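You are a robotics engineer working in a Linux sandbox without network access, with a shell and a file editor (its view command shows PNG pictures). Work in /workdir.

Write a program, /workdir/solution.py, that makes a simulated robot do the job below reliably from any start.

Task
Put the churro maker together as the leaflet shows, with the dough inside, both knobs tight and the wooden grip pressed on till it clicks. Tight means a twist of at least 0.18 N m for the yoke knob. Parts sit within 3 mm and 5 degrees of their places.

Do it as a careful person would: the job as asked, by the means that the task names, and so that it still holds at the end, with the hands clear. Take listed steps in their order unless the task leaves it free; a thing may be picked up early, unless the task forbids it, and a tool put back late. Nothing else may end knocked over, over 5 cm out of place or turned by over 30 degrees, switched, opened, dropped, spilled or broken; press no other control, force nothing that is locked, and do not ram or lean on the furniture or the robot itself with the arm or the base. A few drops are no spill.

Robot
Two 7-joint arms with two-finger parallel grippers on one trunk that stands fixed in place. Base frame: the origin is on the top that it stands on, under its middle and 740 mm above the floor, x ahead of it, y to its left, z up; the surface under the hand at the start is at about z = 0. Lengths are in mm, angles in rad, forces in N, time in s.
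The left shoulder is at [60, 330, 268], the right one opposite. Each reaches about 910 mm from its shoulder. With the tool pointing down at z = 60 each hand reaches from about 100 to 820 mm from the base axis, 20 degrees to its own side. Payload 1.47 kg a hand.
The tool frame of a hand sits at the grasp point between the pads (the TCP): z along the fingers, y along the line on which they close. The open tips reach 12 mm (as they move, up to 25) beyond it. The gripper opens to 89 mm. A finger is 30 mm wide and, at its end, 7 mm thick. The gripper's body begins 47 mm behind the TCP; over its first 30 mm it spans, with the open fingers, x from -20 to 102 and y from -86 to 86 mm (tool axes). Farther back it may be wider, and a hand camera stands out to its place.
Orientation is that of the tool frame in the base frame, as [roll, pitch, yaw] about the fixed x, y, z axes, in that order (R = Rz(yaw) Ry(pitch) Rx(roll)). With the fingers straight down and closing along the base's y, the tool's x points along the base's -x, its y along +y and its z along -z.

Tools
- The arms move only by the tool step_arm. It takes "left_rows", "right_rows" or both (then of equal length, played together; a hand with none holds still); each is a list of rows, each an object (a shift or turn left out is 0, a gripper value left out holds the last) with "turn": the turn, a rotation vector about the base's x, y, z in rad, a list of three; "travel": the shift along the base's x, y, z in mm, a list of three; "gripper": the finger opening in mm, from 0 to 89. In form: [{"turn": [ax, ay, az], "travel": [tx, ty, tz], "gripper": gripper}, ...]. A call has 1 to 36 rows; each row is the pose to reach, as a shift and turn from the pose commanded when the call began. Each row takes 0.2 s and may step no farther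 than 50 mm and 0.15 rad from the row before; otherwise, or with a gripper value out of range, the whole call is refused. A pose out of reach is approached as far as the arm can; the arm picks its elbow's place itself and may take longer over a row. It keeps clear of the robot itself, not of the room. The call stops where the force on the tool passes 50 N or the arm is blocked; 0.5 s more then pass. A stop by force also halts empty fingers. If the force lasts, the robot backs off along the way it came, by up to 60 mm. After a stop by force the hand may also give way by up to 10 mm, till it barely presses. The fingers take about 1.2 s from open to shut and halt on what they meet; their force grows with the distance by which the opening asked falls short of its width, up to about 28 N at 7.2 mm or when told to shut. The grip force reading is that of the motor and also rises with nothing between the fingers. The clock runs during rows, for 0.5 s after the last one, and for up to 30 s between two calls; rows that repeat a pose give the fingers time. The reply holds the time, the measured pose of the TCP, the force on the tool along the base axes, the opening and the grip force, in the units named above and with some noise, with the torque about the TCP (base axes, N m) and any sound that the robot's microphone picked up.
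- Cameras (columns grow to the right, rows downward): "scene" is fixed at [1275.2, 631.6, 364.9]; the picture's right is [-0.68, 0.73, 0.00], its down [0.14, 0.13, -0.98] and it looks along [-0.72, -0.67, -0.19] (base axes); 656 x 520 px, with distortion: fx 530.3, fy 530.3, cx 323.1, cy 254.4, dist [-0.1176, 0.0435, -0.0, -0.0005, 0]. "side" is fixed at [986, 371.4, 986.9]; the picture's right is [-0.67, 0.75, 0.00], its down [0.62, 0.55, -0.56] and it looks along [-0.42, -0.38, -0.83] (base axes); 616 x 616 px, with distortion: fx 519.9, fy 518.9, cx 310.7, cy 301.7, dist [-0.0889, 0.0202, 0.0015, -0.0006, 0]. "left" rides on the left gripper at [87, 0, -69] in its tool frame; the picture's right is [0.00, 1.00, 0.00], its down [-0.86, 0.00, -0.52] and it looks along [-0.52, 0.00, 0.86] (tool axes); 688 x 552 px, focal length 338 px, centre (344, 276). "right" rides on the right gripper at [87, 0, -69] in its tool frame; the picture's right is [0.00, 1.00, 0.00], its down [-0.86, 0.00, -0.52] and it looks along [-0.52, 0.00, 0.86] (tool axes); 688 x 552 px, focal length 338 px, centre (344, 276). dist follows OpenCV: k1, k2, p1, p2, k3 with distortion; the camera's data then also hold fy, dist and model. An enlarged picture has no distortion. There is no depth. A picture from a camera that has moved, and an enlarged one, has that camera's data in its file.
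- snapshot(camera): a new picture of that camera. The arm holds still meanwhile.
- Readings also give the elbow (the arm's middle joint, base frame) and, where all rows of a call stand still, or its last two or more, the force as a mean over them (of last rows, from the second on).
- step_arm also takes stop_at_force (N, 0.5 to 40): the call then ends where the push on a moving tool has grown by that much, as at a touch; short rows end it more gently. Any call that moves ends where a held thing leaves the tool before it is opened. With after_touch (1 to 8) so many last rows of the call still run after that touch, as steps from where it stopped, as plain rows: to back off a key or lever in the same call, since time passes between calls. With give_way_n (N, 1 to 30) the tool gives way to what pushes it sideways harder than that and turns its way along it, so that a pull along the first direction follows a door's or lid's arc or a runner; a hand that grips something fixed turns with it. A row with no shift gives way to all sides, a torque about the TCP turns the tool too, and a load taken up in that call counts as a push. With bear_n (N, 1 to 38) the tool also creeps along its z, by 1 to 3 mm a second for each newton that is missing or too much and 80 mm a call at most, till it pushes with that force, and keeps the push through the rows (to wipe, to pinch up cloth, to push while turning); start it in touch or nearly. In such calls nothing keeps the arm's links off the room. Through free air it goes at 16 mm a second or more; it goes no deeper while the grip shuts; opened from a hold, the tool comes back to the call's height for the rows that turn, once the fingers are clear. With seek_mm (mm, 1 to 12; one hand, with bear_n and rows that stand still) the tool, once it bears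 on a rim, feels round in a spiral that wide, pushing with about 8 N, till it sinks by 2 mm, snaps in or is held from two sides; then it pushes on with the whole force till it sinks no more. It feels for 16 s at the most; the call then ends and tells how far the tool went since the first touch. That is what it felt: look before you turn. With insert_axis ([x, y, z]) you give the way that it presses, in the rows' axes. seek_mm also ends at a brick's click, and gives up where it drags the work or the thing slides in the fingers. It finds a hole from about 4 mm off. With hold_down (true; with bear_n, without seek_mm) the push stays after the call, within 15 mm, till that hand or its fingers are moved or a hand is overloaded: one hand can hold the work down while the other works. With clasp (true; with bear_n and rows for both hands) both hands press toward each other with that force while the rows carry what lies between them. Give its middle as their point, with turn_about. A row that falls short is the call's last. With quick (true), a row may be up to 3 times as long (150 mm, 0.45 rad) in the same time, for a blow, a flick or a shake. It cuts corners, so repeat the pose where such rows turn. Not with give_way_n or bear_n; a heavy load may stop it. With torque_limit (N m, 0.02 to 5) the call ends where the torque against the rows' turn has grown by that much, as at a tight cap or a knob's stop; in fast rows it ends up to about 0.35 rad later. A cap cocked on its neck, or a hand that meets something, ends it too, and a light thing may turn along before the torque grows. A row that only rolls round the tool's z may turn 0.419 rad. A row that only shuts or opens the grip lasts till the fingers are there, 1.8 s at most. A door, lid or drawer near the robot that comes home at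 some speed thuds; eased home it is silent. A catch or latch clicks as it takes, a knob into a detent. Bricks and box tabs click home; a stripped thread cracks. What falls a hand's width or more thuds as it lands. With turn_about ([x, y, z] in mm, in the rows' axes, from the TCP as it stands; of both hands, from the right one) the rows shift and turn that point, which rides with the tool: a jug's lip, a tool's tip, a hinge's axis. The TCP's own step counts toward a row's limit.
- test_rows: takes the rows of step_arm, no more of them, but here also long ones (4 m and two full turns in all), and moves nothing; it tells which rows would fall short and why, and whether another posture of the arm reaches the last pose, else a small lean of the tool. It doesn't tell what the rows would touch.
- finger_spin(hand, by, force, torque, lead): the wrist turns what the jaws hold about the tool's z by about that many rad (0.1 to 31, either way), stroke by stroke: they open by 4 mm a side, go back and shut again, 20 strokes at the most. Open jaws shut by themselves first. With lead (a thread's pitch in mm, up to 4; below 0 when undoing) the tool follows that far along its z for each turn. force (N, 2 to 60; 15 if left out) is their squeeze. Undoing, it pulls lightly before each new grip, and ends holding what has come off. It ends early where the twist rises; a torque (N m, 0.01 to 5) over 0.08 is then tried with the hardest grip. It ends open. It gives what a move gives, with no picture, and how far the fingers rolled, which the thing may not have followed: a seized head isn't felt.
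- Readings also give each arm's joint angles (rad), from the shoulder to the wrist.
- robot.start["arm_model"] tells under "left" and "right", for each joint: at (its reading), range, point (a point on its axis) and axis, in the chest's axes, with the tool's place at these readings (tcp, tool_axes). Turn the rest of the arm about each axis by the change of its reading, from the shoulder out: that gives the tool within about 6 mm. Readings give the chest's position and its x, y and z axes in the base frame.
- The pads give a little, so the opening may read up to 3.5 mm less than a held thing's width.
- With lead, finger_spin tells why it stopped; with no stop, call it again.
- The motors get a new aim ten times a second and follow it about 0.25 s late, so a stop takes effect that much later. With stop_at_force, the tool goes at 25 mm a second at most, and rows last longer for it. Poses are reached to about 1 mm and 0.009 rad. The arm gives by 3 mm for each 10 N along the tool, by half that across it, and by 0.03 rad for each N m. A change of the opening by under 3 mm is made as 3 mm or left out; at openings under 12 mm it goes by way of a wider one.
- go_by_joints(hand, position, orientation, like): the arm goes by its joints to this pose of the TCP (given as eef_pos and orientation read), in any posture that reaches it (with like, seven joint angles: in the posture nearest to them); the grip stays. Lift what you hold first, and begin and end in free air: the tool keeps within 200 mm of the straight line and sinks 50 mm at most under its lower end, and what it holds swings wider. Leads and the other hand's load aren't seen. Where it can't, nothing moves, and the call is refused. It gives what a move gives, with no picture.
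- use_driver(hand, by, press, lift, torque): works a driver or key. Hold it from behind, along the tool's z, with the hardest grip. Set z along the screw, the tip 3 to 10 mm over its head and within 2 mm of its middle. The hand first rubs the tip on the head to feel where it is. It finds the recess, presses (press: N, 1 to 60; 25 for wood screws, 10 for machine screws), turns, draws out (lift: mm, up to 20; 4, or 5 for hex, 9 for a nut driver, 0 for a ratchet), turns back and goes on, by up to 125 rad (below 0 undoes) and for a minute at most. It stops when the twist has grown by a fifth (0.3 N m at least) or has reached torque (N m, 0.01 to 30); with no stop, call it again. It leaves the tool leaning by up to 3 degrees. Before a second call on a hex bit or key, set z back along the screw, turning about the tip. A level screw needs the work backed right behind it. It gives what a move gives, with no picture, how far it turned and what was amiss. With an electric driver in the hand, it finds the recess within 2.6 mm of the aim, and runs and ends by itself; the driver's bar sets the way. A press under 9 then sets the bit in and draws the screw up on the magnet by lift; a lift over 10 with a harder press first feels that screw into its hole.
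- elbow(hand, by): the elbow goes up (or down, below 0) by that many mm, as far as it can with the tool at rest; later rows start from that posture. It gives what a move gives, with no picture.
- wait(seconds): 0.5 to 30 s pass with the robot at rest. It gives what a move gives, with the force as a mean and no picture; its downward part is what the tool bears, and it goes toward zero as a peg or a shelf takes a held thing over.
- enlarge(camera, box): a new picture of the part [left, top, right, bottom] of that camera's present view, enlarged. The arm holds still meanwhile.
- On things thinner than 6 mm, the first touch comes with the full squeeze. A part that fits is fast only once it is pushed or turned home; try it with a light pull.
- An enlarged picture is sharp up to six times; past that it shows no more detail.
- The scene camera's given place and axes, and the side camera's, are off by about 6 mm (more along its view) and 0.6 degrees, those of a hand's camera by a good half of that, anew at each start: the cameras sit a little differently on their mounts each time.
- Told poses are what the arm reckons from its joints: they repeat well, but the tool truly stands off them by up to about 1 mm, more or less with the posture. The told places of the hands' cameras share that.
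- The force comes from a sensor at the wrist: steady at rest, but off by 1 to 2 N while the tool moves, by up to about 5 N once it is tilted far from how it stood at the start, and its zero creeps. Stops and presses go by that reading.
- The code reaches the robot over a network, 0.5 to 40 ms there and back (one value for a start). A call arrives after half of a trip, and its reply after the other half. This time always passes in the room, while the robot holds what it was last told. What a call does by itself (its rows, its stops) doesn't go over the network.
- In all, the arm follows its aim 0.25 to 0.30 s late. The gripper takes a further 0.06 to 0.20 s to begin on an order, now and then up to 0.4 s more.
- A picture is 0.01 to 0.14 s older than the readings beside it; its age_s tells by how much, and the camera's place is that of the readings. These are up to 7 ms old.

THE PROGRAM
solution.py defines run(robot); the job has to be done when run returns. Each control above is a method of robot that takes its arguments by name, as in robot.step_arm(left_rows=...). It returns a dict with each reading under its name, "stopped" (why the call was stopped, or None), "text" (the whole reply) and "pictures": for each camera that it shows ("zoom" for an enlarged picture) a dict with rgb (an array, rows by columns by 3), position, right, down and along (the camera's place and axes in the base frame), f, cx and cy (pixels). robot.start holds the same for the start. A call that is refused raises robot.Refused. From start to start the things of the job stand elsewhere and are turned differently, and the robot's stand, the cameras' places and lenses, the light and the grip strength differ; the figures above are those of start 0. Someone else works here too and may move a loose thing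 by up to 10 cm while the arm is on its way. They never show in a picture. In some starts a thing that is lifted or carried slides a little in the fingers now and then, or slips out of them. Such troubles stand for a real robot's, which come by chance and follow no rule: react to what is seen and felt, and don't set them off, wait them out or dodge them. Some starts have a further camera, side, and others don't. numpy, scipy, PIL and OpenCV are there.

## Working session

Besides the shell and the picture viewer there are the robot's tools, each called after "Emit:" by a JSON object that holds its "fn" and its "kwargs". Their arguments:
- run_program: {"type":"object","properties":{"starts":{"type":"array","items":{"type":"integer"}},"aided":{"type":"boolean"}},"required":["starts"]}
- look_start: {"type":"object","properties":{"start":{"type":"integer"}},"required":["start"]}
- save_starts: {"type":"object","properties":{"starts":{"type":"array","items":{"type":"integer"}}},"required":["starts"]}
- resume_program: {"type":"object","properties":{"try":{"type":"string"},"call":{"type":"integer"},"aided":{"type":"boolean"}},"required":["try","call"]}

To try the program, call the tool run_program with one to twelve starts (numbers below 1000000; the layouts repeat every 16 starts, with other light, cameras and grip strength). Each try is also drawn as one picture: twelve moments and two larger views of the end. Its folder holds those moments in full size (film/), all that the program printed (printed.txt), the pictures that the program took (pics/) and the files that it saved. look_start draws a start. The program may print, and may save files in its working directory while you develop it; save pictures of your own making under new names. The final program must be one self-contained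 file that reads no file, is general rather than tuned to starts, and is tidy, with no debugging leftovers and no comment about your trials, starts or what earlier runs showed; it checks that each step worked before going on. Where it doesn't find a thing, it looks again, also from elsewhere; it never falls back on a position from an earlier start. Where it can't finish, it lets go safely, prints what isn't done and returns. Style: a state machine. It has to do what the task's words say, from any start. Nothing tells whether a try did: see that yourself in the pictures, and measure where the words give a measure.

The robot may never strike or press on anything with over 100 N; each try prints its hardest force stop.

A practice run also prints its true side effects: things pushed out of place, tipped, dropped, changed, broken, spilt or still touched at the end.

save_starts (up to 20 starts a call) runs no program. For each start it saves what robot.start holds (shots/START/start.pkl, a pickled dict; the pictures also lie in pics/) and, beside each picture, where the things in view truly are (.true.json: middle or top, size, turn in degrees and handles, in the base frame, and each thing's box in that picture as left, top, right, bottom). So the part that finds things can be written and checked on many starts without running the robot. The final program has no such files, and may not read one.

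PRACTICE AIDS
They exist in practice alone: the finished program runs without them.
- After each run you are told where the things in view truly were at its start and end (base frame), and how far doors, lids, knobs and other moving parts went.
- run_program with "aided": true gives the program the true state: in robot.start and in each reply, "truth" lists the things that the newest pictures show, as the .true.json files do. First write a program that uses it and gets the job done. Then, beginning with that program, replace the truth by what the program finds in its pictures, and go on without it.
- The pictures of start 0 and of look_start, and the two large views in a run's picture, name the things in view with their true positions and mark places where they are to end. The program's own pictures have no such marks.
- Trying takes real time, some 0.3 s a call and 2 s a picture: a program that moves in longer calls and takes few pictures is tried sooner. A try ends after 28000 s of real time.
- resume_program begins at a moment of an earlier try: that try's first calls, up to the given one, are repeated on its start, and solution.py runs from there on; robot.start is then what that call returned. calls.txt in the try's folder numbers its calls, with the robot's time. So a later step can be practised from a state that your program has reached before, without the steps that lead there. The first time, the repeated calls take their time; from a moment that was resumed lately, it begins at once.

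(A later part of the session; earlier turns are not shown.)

Emit:
{"fn": "run_program", "kwargs": {"starts": [18,19,22,23,24,25,26,27,44,45,46,47], "aided": true}}

```text
start 18: the program ran to its end; ended at 88 s after 70 calls; force stops 0; side effects: none; picture: runs/011_start18/film.png
truly, at the start (base frame, mm): star nozzle middle [734.0, -81.0, 34.0], turned 78.0 degrees; dough barrel middle [868.0, -26.0, 55.0], turned 34.0 degrees; roll of dough middle [614.0, 65.0, 41.0], turned 29.0 degrees; plunger middle [325.0, -177.0, 57.0], turned 58.0 degrees; yoke bar middle [310.0, 50.0, 30.0], turned -180.0 degrees; yoke knob middle [253.0, 2.0, 23.0], turned -24.0 degrees; yoke knob middle [241.0, -132.0, 23.0], turned -141.0 degrees; plunger grip middle [165.0, -146.0, 29.0], turned -169.0 degrees; churro maker frame middle [510.0, -55.0, 98.0], turned -180.0 degrees; churro work board middle [510.0, -25.0, 19.0], turned -180.0 degrees
truly, at the end (base frame, mm): star nozzle middle [734.0, -81.0, 34.0], turned 78.0 degrees; dough barrel middle [868.0, -26.0, 55.0], turned 34.0 degrees; roll of dough middle [614.0, 65.0, 41.0], turned 29.0 degrees; plunger middle [325.0, -177.0, 57.0], turned 58.0 degrees; yoke bar middle [310.0, 50.0, 30.0], turned -180.0 degrees; yoke knob middle [253.0, 2.0, 23.0], turned -24.0 degrees; yoke knob middle [241.0, -132.0, 23.0], turned -141.0 degrees; plunger grip middle [165.0, -146.0, 29.0], turned -169.0 degrees; churro maker frame middle [510.0, -55.0, 98.0], turned -180.0 degrees; churro work board middle [510.0, -25.0, 19.0], turned -180.0 degrees

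start 19: the program ran to its end; ended at 91 s after 70 calls; force stops 0; side effects: none; picture: runs/011_start19/film.png
truly, at the start (base frame, mm): star nozzle middle [459.0, -203.0, 22.0], turned 29.0 degrees; dough barrel middle [812.0, -74.0, 55.0], turned 102.0 degrees; roll of dough middle [736.0, 94.0, 41.0], turned -14.0 degrees; plunger middle [286.0, -168.0, 57.0], turned 37.0 degrees; yoke bar middle [310.0, 50.0, 30.0], turned -180.0 degrees; yoke knob middle [231.0, -7.0, 23.0], turned -43.0 degrees; yoke knob middle [129.0, -105.0, 23.0], turned 149.0 degrees; plunger grip middle [196.0, -138.0, 29.0], turned 171.0 degrees; churro maker frame middle [510.0, -55.0, 98.0], turned -180.0 degrees; churro work board middle [510.0, -25.0, 19.0], turned -180.0 degrees
truly, at the end (base frame, mm): star nozzle middle [459.0, -203.0, 22.0], turned 29.0 degrees; dough barrel middle [812.0, -74.0, 55.0], turned 102.0 degrees; roll of dough middle [736.0, 94.0, 41.0], turned -14.0 degrees; plunger middle [286.0, -168.0, 57.0], turned 37.0 degrees; yoke bar middle [310.0, 50.0, 30.0], turned -180.0 degrees; yoke knob middle [231.0, -7.0, 23.0], turned -43.0 degrees; yoke knob middle [129.0, -105.0, 23.0], turned 149.0 degrees; plunger grip middle [196.0, -138.0, 29.0], turned 171.0 degrees; churro maker frame middle [510.0, -55.0, 98.0], turned -180.0 degrees; churro work board middle [510.0, -25.0, 19.0], turned -180.0 degrees

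start 22: the program ran to its end; ended at 91 s after 70 calls; force stops 0; side effects: none; picture: runs/011_start22/film.png
truly, at the start (base frame, mm): star nozzle middle [687.0, -148.0, 34.0], turned 103.0 degrees; dough barrel middle [789.0, -83.0, 55.0], turned 87.0 degrees; roll of dough middle [573.0, 91.0, 41.0], turned 80.0 degrees; plunger middle [442.0, -162.0, 57.0], turned -88.0 degrees; yoke bar middle [310.0, 50.0, 30.0], turned -180.0 degrees; yoke knob middle [190.0, -183.0, 23.0], turned 155.0 degrees; yoke knob middle [146.0, -45.0, 23.0], turned -3.0 degrees; plunger grip middle [363.0, -43.0, 29.0], turned -104.0 degrees; churro maker frame middle [510.0, -55.0, 98.0], turned -180.0 degrees; churro work board middle [510.0, -25.0, 19.0], turned -180.0 degrees
truly, at the end (base frame, mm): star nozzle middle [687.0, -148.0, 34.0], turned 103.0 degrees; dough barrel middle [789.0, -83.0, 55.0], turned 87.0 degrees; roll of dough middle [573.0, 91.0, 41.0], turned 80.0 degrees; plunger middle [442.0, -162.0, 57.0], turned -88.0 degrees; yoke bar middle [310.0, 50.0, 30.0], turned -180.0 degrees; yoke knob middle [190.0, -183.0, 23.0], turned 155.0 degrees; yoke knob middle [146.0, -45.0, 23.0], turned -3.0 degrees; plunger grip middle [363.0, -43.0, 29.0], turned -104.0 degrees; churro maker frame middle [510.0, -55.0, 98.0], turned -180.0 degrees; churro work board middle [510.0, -25.0, 19.0], turned -180.0 degrees

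start 23: the program ran to its end; ended at 89 s after 70 calls; force stops 0; side effects: none; picture: runs/011_start23/film.png
truly, at the start (base frame, mm): star nozzle middle [518.0, -209.0, 22.0], turned -118.0 degrees; dough barrel middle [805.0, -90.0, 55.0], turned 111.0 degrees; roll of dough middle [742.0, 103.0, 41.0], turned 68.0 degrees; plunger middle [295.0, -180.0, 57.0], turned -54.0 degrees; yoke bar middle [310.0, 50.0, 30.0], turned -180.0 degrees; yoke knob middle [129.0, 10.0, 23.0], turned 163.0 degrees; yoke knob middle [187.0, -132.0, 23.0], turned 106.0 degrees; plunger grip middle [360.0, -14.0, 29.0], turned -139.0 degrees; churro maker frame middle [510.0, -55.0, 98.0], turned -180.0 degrees; churro work board middle [510.0, -25.0, 19.0], turned -180.0 degrees
truly, at the end (base frame, mm): star nozzle middle [518.0, -209.0, 22.0], turned -118.0 degrees; dough barrel middle [805.0, -90.0, 55.0], turned 111.0 degrees; roll of dough middle [742.0, 103.0, 41.0], turned 68.0 degrees; plunger middle [295.0, -180.0, 57.0], turned -54.0 degrees; yoke bar middle [310.0, 50.0, 30.0], turned -180.0 degrees; yoke knob middle [129.0, 10.0, 23.0], turned 163.0 degrees; yoke knob middle [187.0, -132.0, 23.0], turned 106.0 degrees; plunger grip middle [360.0, -14.0, 29.0], turned -139.0 degrees; churro maker frame middle [510.0, -55.0, 98.0], turned -180.0 degrees; churro work board middle [510.0, -25.0, 19.0], turned -180.0 degrees

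start 24: the program ran to its end; ended at 96 s after 71 calls; force stops 0; side effects: none; picture: runs/011_start24/film.png
truly, at the start (base frame, mm): star nozzle middle [685.0, -108.0, 32.0], turned 46.0 degrees; dough barrel middle [762.0, -17.0, 55.0], turned -44.0 degrees; roll of dough middle [293.0, 107.0, 41.0], turned 178.0 degrees; plunger middle [447.0, -213.0, 45.0], turned 124.0 degrees; yoke bar middle [260.0, 50.0, 30.0], turned 180.0 degrees; yoke knob middle [137.0, -87.0, 23.0], turned 93.0 degrees; yoke knob middle [255.0, -35.0, 23.0], turned 161.0 degrees; plunger grip middle [102.0, -12.0, 29.0], turned -13.0 degrees; churro maker frame middle [460.0, -55.0, 98.0], turned -180.0 degrees; churro work board middle [460.0, -25.0, 19.0], turned -180.0 degrees
truly, at the end (base frame, mm): star nozzle middle [685.0, -108.0, 32.0], turned 46.0 degrees; dough barrel middle [762.0, -17.0, 55.0], turned -44.0 degrees; roll of dough middle [293.0, 107.0, 41.0], turned 178.0 degrees; plunger middle [447.0, -213.0, 45.0], turned 124.0 degrees; yoke bar middle [260.0, 50.0, 30.0], turned 180.0 degrees; yoke knob middle [137.0, -87.0, 23.0], turned 93.0 degrees; yoke knob middle [255.0, -35.0, 23.0], turned 161.0 degrees; plunger grip middle [102.0, -12.0, 29.0], turned -13.0 degrees; churro maker frame middle [460.0, -55.0, 98.0], turned -180.0 degrees; churro work board middle [460.0, -25.0, 19.0], turned -180.0 degrees

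start 25: the program ran to its end; ended at 92 s after 71 calls; force stops 0; side effects: none; picture: runs/011_start25/film.png
truly, at the start (base frame, mm): star nozzle middle [728.0, -112.0, 34.0], turned -106.0 degrees; dough barrel middle [845.0, -66.0, 55.0], turned 82.0 degrees; roll of dough middle [440.0, 54.0, 41.0], turned 17.0 degrees; plunger middle [613.0, -180.0, 57.0], turned 93.0 degrees; yoke bar middle [310.0, 50.0, 30.0], turned -180.0 degrees; yoke knob middle [270.0, -100.0, 23.0], turned -58.0 degrees; yoke knob middle [140.0, -135.0, 23.0], turned 38.0 degrees; plunger grip middle [162.0, 1.0, 29.0], turned 4.0 degrees; churro maker frame middle [510.0, -55.0, 98.0], turned -180.0 degrees; churro work board middle [510.0, -25.0, 19.0], turned -180.0 degrees; leaflet middle [814.0, -326.0, 133.0], turned -178.0 degrees
truly, at the end (base frame, mm): star nozzle middle [728.0, -112.0, 34.0], turned -106.0 degrees; dough barrel middle [845.0, -66.0, 55.0], turned 82.0 degrees; roll of dough middle [440.0, 54.0, 41.0], turned 17.0 degrees; plunger middle [613.0, -180.0, 57.0], turned 93.0 degrees; yoke bar middle [310.0, 50.0, 30.0], turned -180.0 degrees; yoke knob middle [270.0, -100.0, 23.0], turned -58.0 degrees; yoke knob middle [140.0, -135.0, 23.0], turned 38.0 degrees; plunger grip middle [162.0, 1.0, 29.0], turned 4.0 degrees; churro maker frame middle [510.0, -55.0, 98.0], turned -180.0 degrees; churro work board middle [510.0, -25.0, 19.0], turned -180.0 degrees

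start 26: the program ran to its end; ended at 92 s after 71 calls; force stops 0; side effects: none; picture: runs/011_start26/film.png
truly, at the start (base frame, mm): star nozzle middle [643.0, -129.0, 32.0], turned -147.0 degrees; dough barrel middle [861.0, 2.0, 55.0], turned -175.0 degrees; roll of dough middle [428.0, 53.0, 41.0], turned -119.0 degrees; plunger middle [381.0, -138.0, 57.0], turned -67.0 degrees; yoke bar middle [310.0, 50.0, 30.0], turned -180.0 degrees; yoke knob middle [212.0, -171.0, 23.0], turned -47.0 degrees; yoke knob middle [95.0, -3.0, 11.0], turned 129.0 degrees; plunger grip middle [181.0, -100.0, 29.0], turned 148.0 degrees; churro maker frame middle [510.0, -55.0, 98.0], turned -180.0 degrees; churro work board middle [510.0, -25.0, 19.0], turned -180.0 degrees
truly, at the end (base frame, mm): star nozzle middle [643.0, -129.0, 32.0], turned -147.0 degrees; dough barrel middle [861.0, 2.0, 55.0], turned -175.0 degrees; roll of dough middle [428.0, 53.0, 41.0], turned -119.0 degrees; plunger middle [381.0, -138.0, 57.0], turned -67.0 degrees; yoke bar middle [310.0, 50.0, 30.0], turned -180.0 degrees; yoke knob middle [212.0, -171.0, 23.0], turned -47.0 degrees; yoke knob middle [95.0, -3.0, 11.0], turned 129.0 degrees; plunger grip middle [181.0, -100.0, 29.0], turned 148.0 degrees; churro maker frame middle [510.0, -55.0, 98.0], turned -180.0 degrees; churro work board middle [510.0, -25.0, 19.0], turned -180.0 degrees

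start 27: the program ran to its end; ended at 93 s after 70 calls; force stops 0; side effects: none; picture: runs/011_start27/film.png
truly, at the start (base frame, mm): star nozzle middle [675.0, -159.0, 34.0], turned -24.0 degrees; dough barrel middle [698.0, 7.0, 55.0], turned -77.0 degrees; roll of dough middle [609.0, 119.0, 41.0], turned -124.0 degrees; plunger middle [366.0, -63.0, 57.0], turned -39.0 degrees; yoke bar middle [310.0, 50.0, 30.0], turned -180.0 degrees; yoke knob middle [236.0, -63.0, 23.0], turned -71.0 degrees; yoke knob middle [149.0, -66.0, 23.0], turned -32.0 degrees; plunger grip middle [272.0, -136.0, 29.0], turned -160.0 degrees; churro maker frame middle [510.0, -55.0, 98.0], turned -180.0 degrees; churro work board middle [510.0, -25.0, 19.0], turned -180.0 degrees
truly, at the end (base frame, mm): star nozzle middle [675.0, -159.0, 34.0], turned -24.0 degrees; dough barrel middle [698.0, 7.0, 55.0], turned -77.0 degrees; roll of dough middle [609.0, 119.0, 41.0], turned -124.0 degrees; plunger middle [366.0, -63.0, 57.0], turned -39.0 degrees; yoke bar middle [310.0, 50.0, 30.0], turned -180.0 degrees; yoke knob middle [236.0, -63.0, 23.0], turned -71.0 degrees; yoke knob middle [149.0, -66.0, 23.0], turned -32.0 degrees; plunger grip middle [272.0, -136.0, 29.0], turned -160.0 degrees; churro maker frame middle [510.0, -55.0, 98.0], turned -180.0 degrees; churro work board middle [510.0, -25.0, 19.0], turned -180.0 degrees

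start 44: the program ran to its end; ended at 94 s after 70 calls; force stops 0; side effects: none; picture: runs/011_start44/film.png
truly, at the start (base frame, mm): star nozzle middle [681.0, -134.0, 34.0], turned -103.0 degrees; dough barrel middle [640.0, 8.0, 55.0], turned 110.0 degrees; roll of dough middle [595.0, 99.0, 41.0], turned 74.0 degrees; plunger middle [397.0, -188.0, 57.0], turned -44.0 degrees; yoke bar middle [260.0, 50.0, 30.0], turned -180.0 degrees; yoke knob middle [74.0, -97.0, 23.0], turned -15.0 degrees; yoke knob middle [330.0, 4.0, 23.0], turned 87.0 degrees; plunger grip middle [258.0, -42.0, 29.0], turned 131.0 degrees; churro maker frame middle [460.0, -55.0, 98.0], turned -180.0 degrees; churro work board middle [460.0, -25.0, 19.0], turned -180.0 degrees; leaflet middle [669.0, -328.0, 133.0], turned 178.0 degrees
truly, at the end (base frame, mm): star nozzle middle [681.0, -134.0, 34.0], turned -103.0 degrees; dough barrel middle [640.0, 8.0, 55.0], turned 110.0 degrees; roll of dough middle [595.0, 99.0, 41.0], turned 74.0 degrees; plunger middle [397.0, -188.0, 57.0], turned -44.0 degrees; yoke bar middle [260.0, 50.0, 30.0], turned -180.0 degrees; yoke knob middle [74.0, -97.0, 23.0], turned -15.0 degrees; yoke knob middle [330.0, 4.0, 23.0], turned 87.0 degrees; plunger grip middle [258.0, -42.0, 29.0], turned 131.0 degrees; churro maker frame middle [460.0, -55.0, 98.0], turned -180.0 degrees; churro work board middle [460.0, -25.0, 19.0], turned -180.0 degrees; leaflet middle [669.0, -328.0, 133.0], turned 178.0 degrees

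start 45: the program ran to its end; ended at 95 s after 71 calls; force stops 0; side effects: none; picture: runs/011_start45/film.png
truly, at the start (base frame, mm): star nozzle middle [649.0, -167.0, 34.0], turned 104.0 degrees; dough barrel middle [820.0, -24.0, 55.0], turned -83.0 degrees; roll of dough middle [502.0, 60.0, 41.0], turned 170.0 degrees; plunger middle [322.0, -63.0, 57.0], turned -29.0 degrees; yoke bar middle [310.0, 50.0, 30.0], turned -180.0 degrees; yoke knob middle [208.0, -79.0, 23.0], turned -90.0 degrees; yoke knob middle [113.0, -80.0, 23.0], turned -86.0 degrees; plunger grip middle [194.0, -168.0, 29.0], turned 157.0 degrees; churro maker frame middle [510.0, -55.0, 98.0], turned -180.0 degrees; churro work board middle [510.0, -25.0, 19.0], turned -180.0 degrees
truly, at the end (base frame, mm): star nozzle middle [649.0, -167.0, 34.0], turned 104.0 degrees; dough barrel middle [820.0, -24.0, 55.0], turned -83.0 degrees; roll of dough middle [502.0, 60.0, 41.0], turned 170.0 degrees; plunger middle [322.0, -63.0, 57.0], turned -29.0 degrees; yoke bar middle [310.0, 50.0, 30.0], turned -180.0 degrees; yoke knob middle [208.0, -79.0, 23.0], turned -90.0 degrees; yoke knob middle [113.0, -80.0, 23.0], turned -86.0 degrees; plunger grip middle [194.0, -168.0, 29.0], turned 157.0 degrees; churro maker frame middle [510.0, -55.0, 98.0], turned -180.0 degrees; churro work board middle [510.0, -25.0, 19.0], turned -180.0 degrees

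start 46: the program ran to its end; ended at 92 s after 71 calls; force stops 0; side effects: none; picture: runs/011_start46/film.png
truly, at the start (base frame, mm): star nozzle middle [624.0, -151.0, 34.0], turned -161.0 degrees; dough barrel middle [764.0, -41.0, 55.0], turned 85.0 degrees; roll of dough middle [397.0, 52.0, 41.0], turned -94.0 degrees; plunger middle [293.0, -156.0, 57.0], turned 15.0 degrees; yoke bar middle [260.0, 50.0, 30.0], turned -180.0 degrees; yoke knob middle [171.0, -15.0, 23.0], turned 161.0 degrees; yoke knob middle [89.0, -20.0, 23.0], turned -125.0 degrees; plunger grip middle [131.0, -92.0, 29.0], turned -80.0 degrees; churro maker frame middle [460.0, -55.0, 98.0], turned -180.0 degrees; churro work board middle [460.0, -25.0, 19.0], turned -180.0 degrees; leaflet middle [630.0, -333.0, 133.0], turned 177.0 degrees
truly, at the end (base frame, mm): star nozzle middle [624.0, -151.0, 34.0], turned -161.0 degrees; dough barrel middle [764.0, -41.0, 55.0], turned 85.0 degrees; roll of dough middle [397.0, 52.0, 41.0], turned -94.0 degrees; plunger middle [293.0, -156.0, 57.0], turned 15.0 degrees; yoke bar middle [260.0, 50.0, 30.0], turned -180.0 degrees; yoke knob middle [171.0, -15.0, 23.0], turned 161.0 degrees; yoke knob middle [89.0, -20.0, 23.0], turned -125.0 degrees; plunger grip middle [131.0, -92.0, 29.0], turned -80.0 degrees; churro maker frame middle [460.0, -55.0, 98.0], turned -180.0 degrees; churro work board middle [460.0, -25.0, 19.0], turned -180.0 degrees; leaflet middle [630.0, -333.0, 133.0], turned 177.0 degrees

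start 47: the program ran to its end; ended at 92 s after 70 calls; force stops 0; side effects: none; picture: runs/011_start47/film.png
truly, at the start (base frame, mm): star nozzle middle [478.0, -181.0, 34.0], turned -143.0 degrees; dough barrel middle [776.0, -82.0, 55.0], turned 143.0 degrees; roll of dough middle [638.0, 77.0, 41.0], turned -42.0 degrees; plunger middle [350.0, -175.0, 57.0], turned 88.0 degrees; yoke bar middle [310.0, 50.0, 30.0], turned -180.0 degrees; yoke knob middle [128.0, 15.0, 23.0], turned -24.0 degrees; yoke knob middle [268.0, -134.0, 23.0], turned 144.0 degrees; plunger grip middle [160.0, -101.0, 29.0], turned 119.0 degrees; churro maker frame middle [510.0, -55.0, 98.0], turned -180.0 degrees; churro work board middle [510.0, -25.0, 19.0], turned -180.0 degrees
truly, at the end (base frame, mm): star nozzle middle [478.0, -181.0, 34.0], turned -143.0 degrees; dough barrel middle [776.0, -82.0, 55.0], turned 143.0 degrees; roll of dough middle [638.0, 77.0, 41.0], turned -42.0 degrees; plunger middle [350.0, -175.0, 57.0], turned 88.0 degrees; yoke bar middle [310.0, 50.0, 30.0], turned -180.0 degrees; yoke knob middle [128.0, 15.0, 23.0], turned -24.0 degrees; yoke knob middle [268.0, -134.0, 23.0], turned 144.0 degrees; plunger grip middle [160.0, -101.0, 29.0], turned 119.0 degrees; churro maker frame middle [510.0, -55.0, 98.0], turned -180.0 degrees; churro work board middle [510.0, -25.0, 19.0], turned -180.0 degrees
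```

```bash
cd /workdir; df -h . | tail -1; grep -c short runs/01[01]*/printed.txt | tr '\n' ' '; cat > dev/data.py <<'E'
import pickle,glob,cv2,numpy as np
def load(n):
    return pickle.load(open(glob.glob(f'/workdir/runs/01[01]_start{n}/data.pkl')[0],'rb'))
ALL=[0,1,4,5,18,19,22,23,24,25,26,27,44,45,46,47]
def sheet(ims,cols,w,out='/workdir/m.png',labels=None):
    L=[]
    for i,im in enumerate(ims):
        h=int(w*0.803); s=min(w/im.shape[1],h/im.shape[0]); im=cv2.resize(np.ascontiguousarray(im[:,:,::-1]),None,fx=s,fy=s,interpolation=cv2.INTER_AREA)
        c=np.zeros((h,w,3),np.uint8); c[:im.shape[0],:im.shape[1]]=im[:h,:w]
        if labels: cv2.putText(c,str(labels[i]),(3,13),0,0.45,(0,255,255),1)
        L.append(c)
    while len(L)%cols: L.append(L[0]*0)
    cv2.imwrite(out,np.vstack([np.hstack(L[i:i+cols]) for i in range(0,len(L),cols)]))
E
cd dev; python3 -c "
from data import *
ims=[]
for n in (1,26):
    ims+=[s['pic']['rgb'] for s in load(n)['shots'][:3]]
sheet(ims,3,600)"
```

```text
/dev/vda        252G  2.6G   79G   4% /
runs/010_start0/printed.txt:0 runs/010_start1/printed.txt:0 runs/010_start4/printed.txt:0 runs/010_start5/printed.txt:0 runs/011_start18/printed.txt:0 runs/011_start19/printed.txt:0 runs/011_start22/printed.txt:0 runs/011_start23/printed.txt:0 runs/011_start24/printed.txt:0 runs/011_start25/printed.txt:0 runs/011_start26/printed.txt:0 runs/011_start27/printed.txt:0 runs/011_start44/printed.txt:0 runs/011_start45/printed.txt:0 runs/011_start46/printed.txt:0 runs/011_start47/printed.txt:0 
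```

View /workdir/m.png

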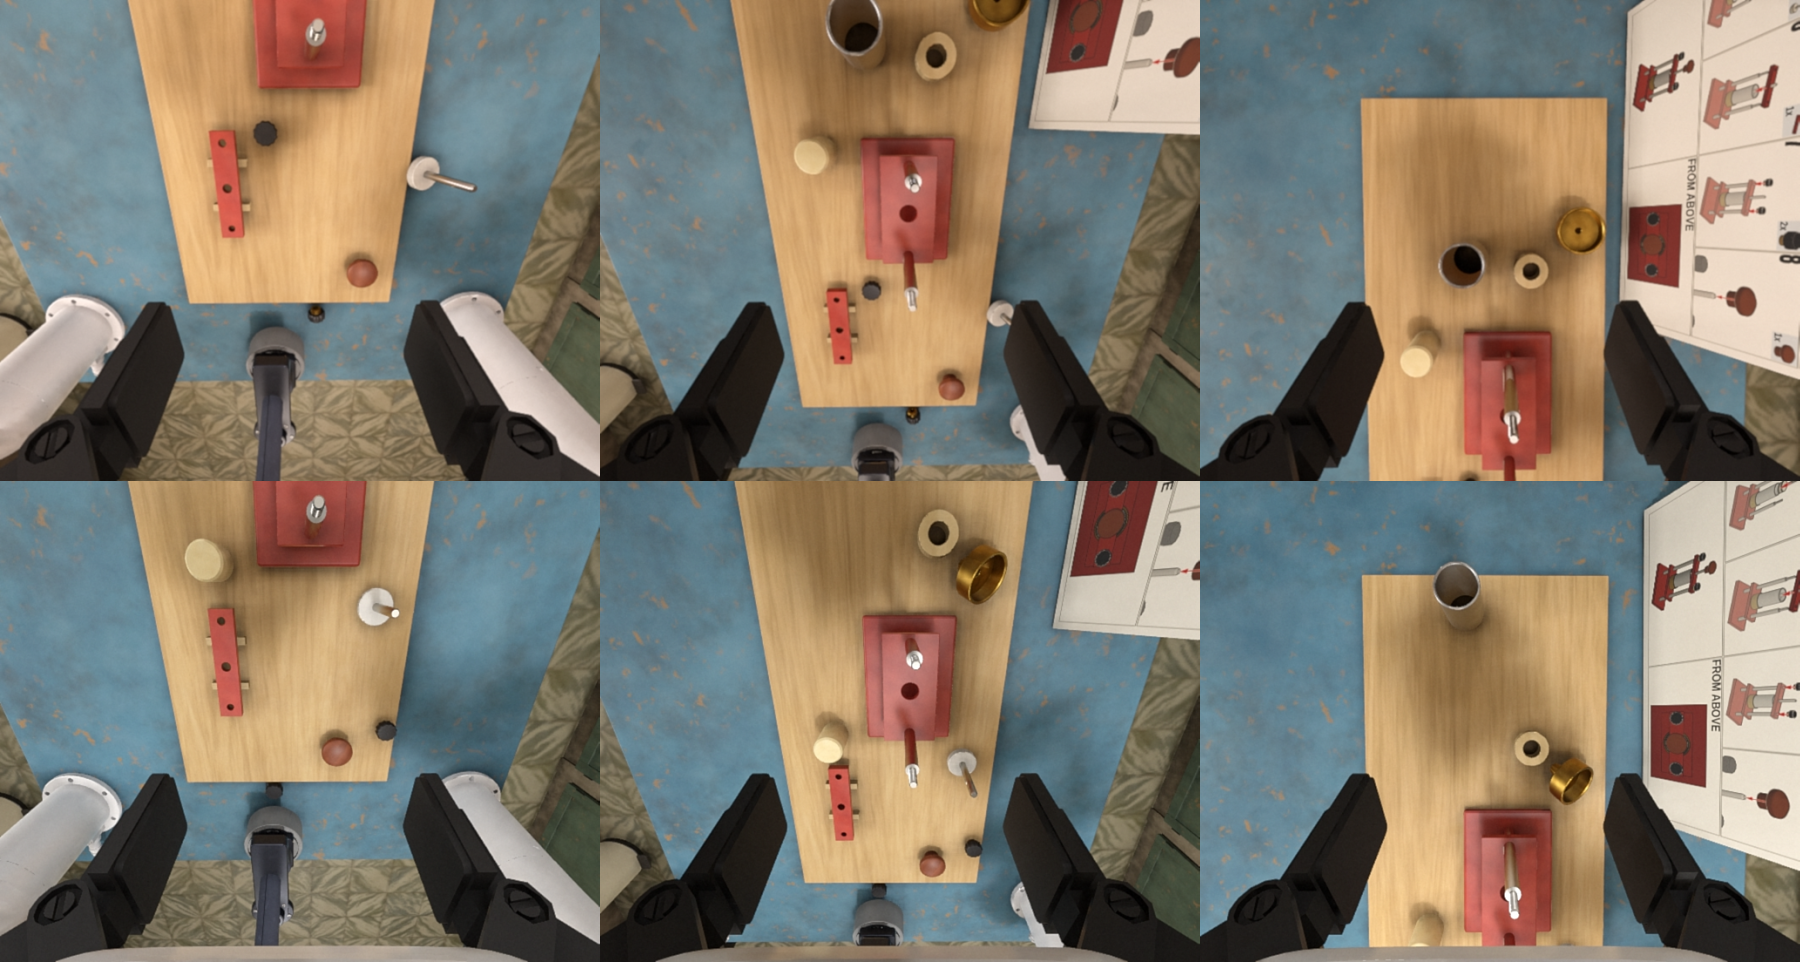

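```bash
cd /workdir/dev; python3 -c "
from data import *
ims=[];lab=[]
for n,name,sel in ((1,'knob',[2,3]),(5,'knob',[0,1]),(4,'nozzle',[0,1]),(26,'nozzle',[0,1]),(1,'plunger',[0,1]),(0,'barrel',[0,1]),(1,'barrel',[0,1]),(25,'dough',[0,1]),(26,'knob',[2,3]),(45,'grip',[0,1])):
    S=[s for s in load(n)['shots'] if s['tag'].startswith('close') and name in s['tag']]
    for i in sel: ims.append(S[i]['pic']['rgb']); lab.append(f'{n} {name} {i}')
sheet(ims,5,380,labels=lab)"
```

```text
(no output)
```

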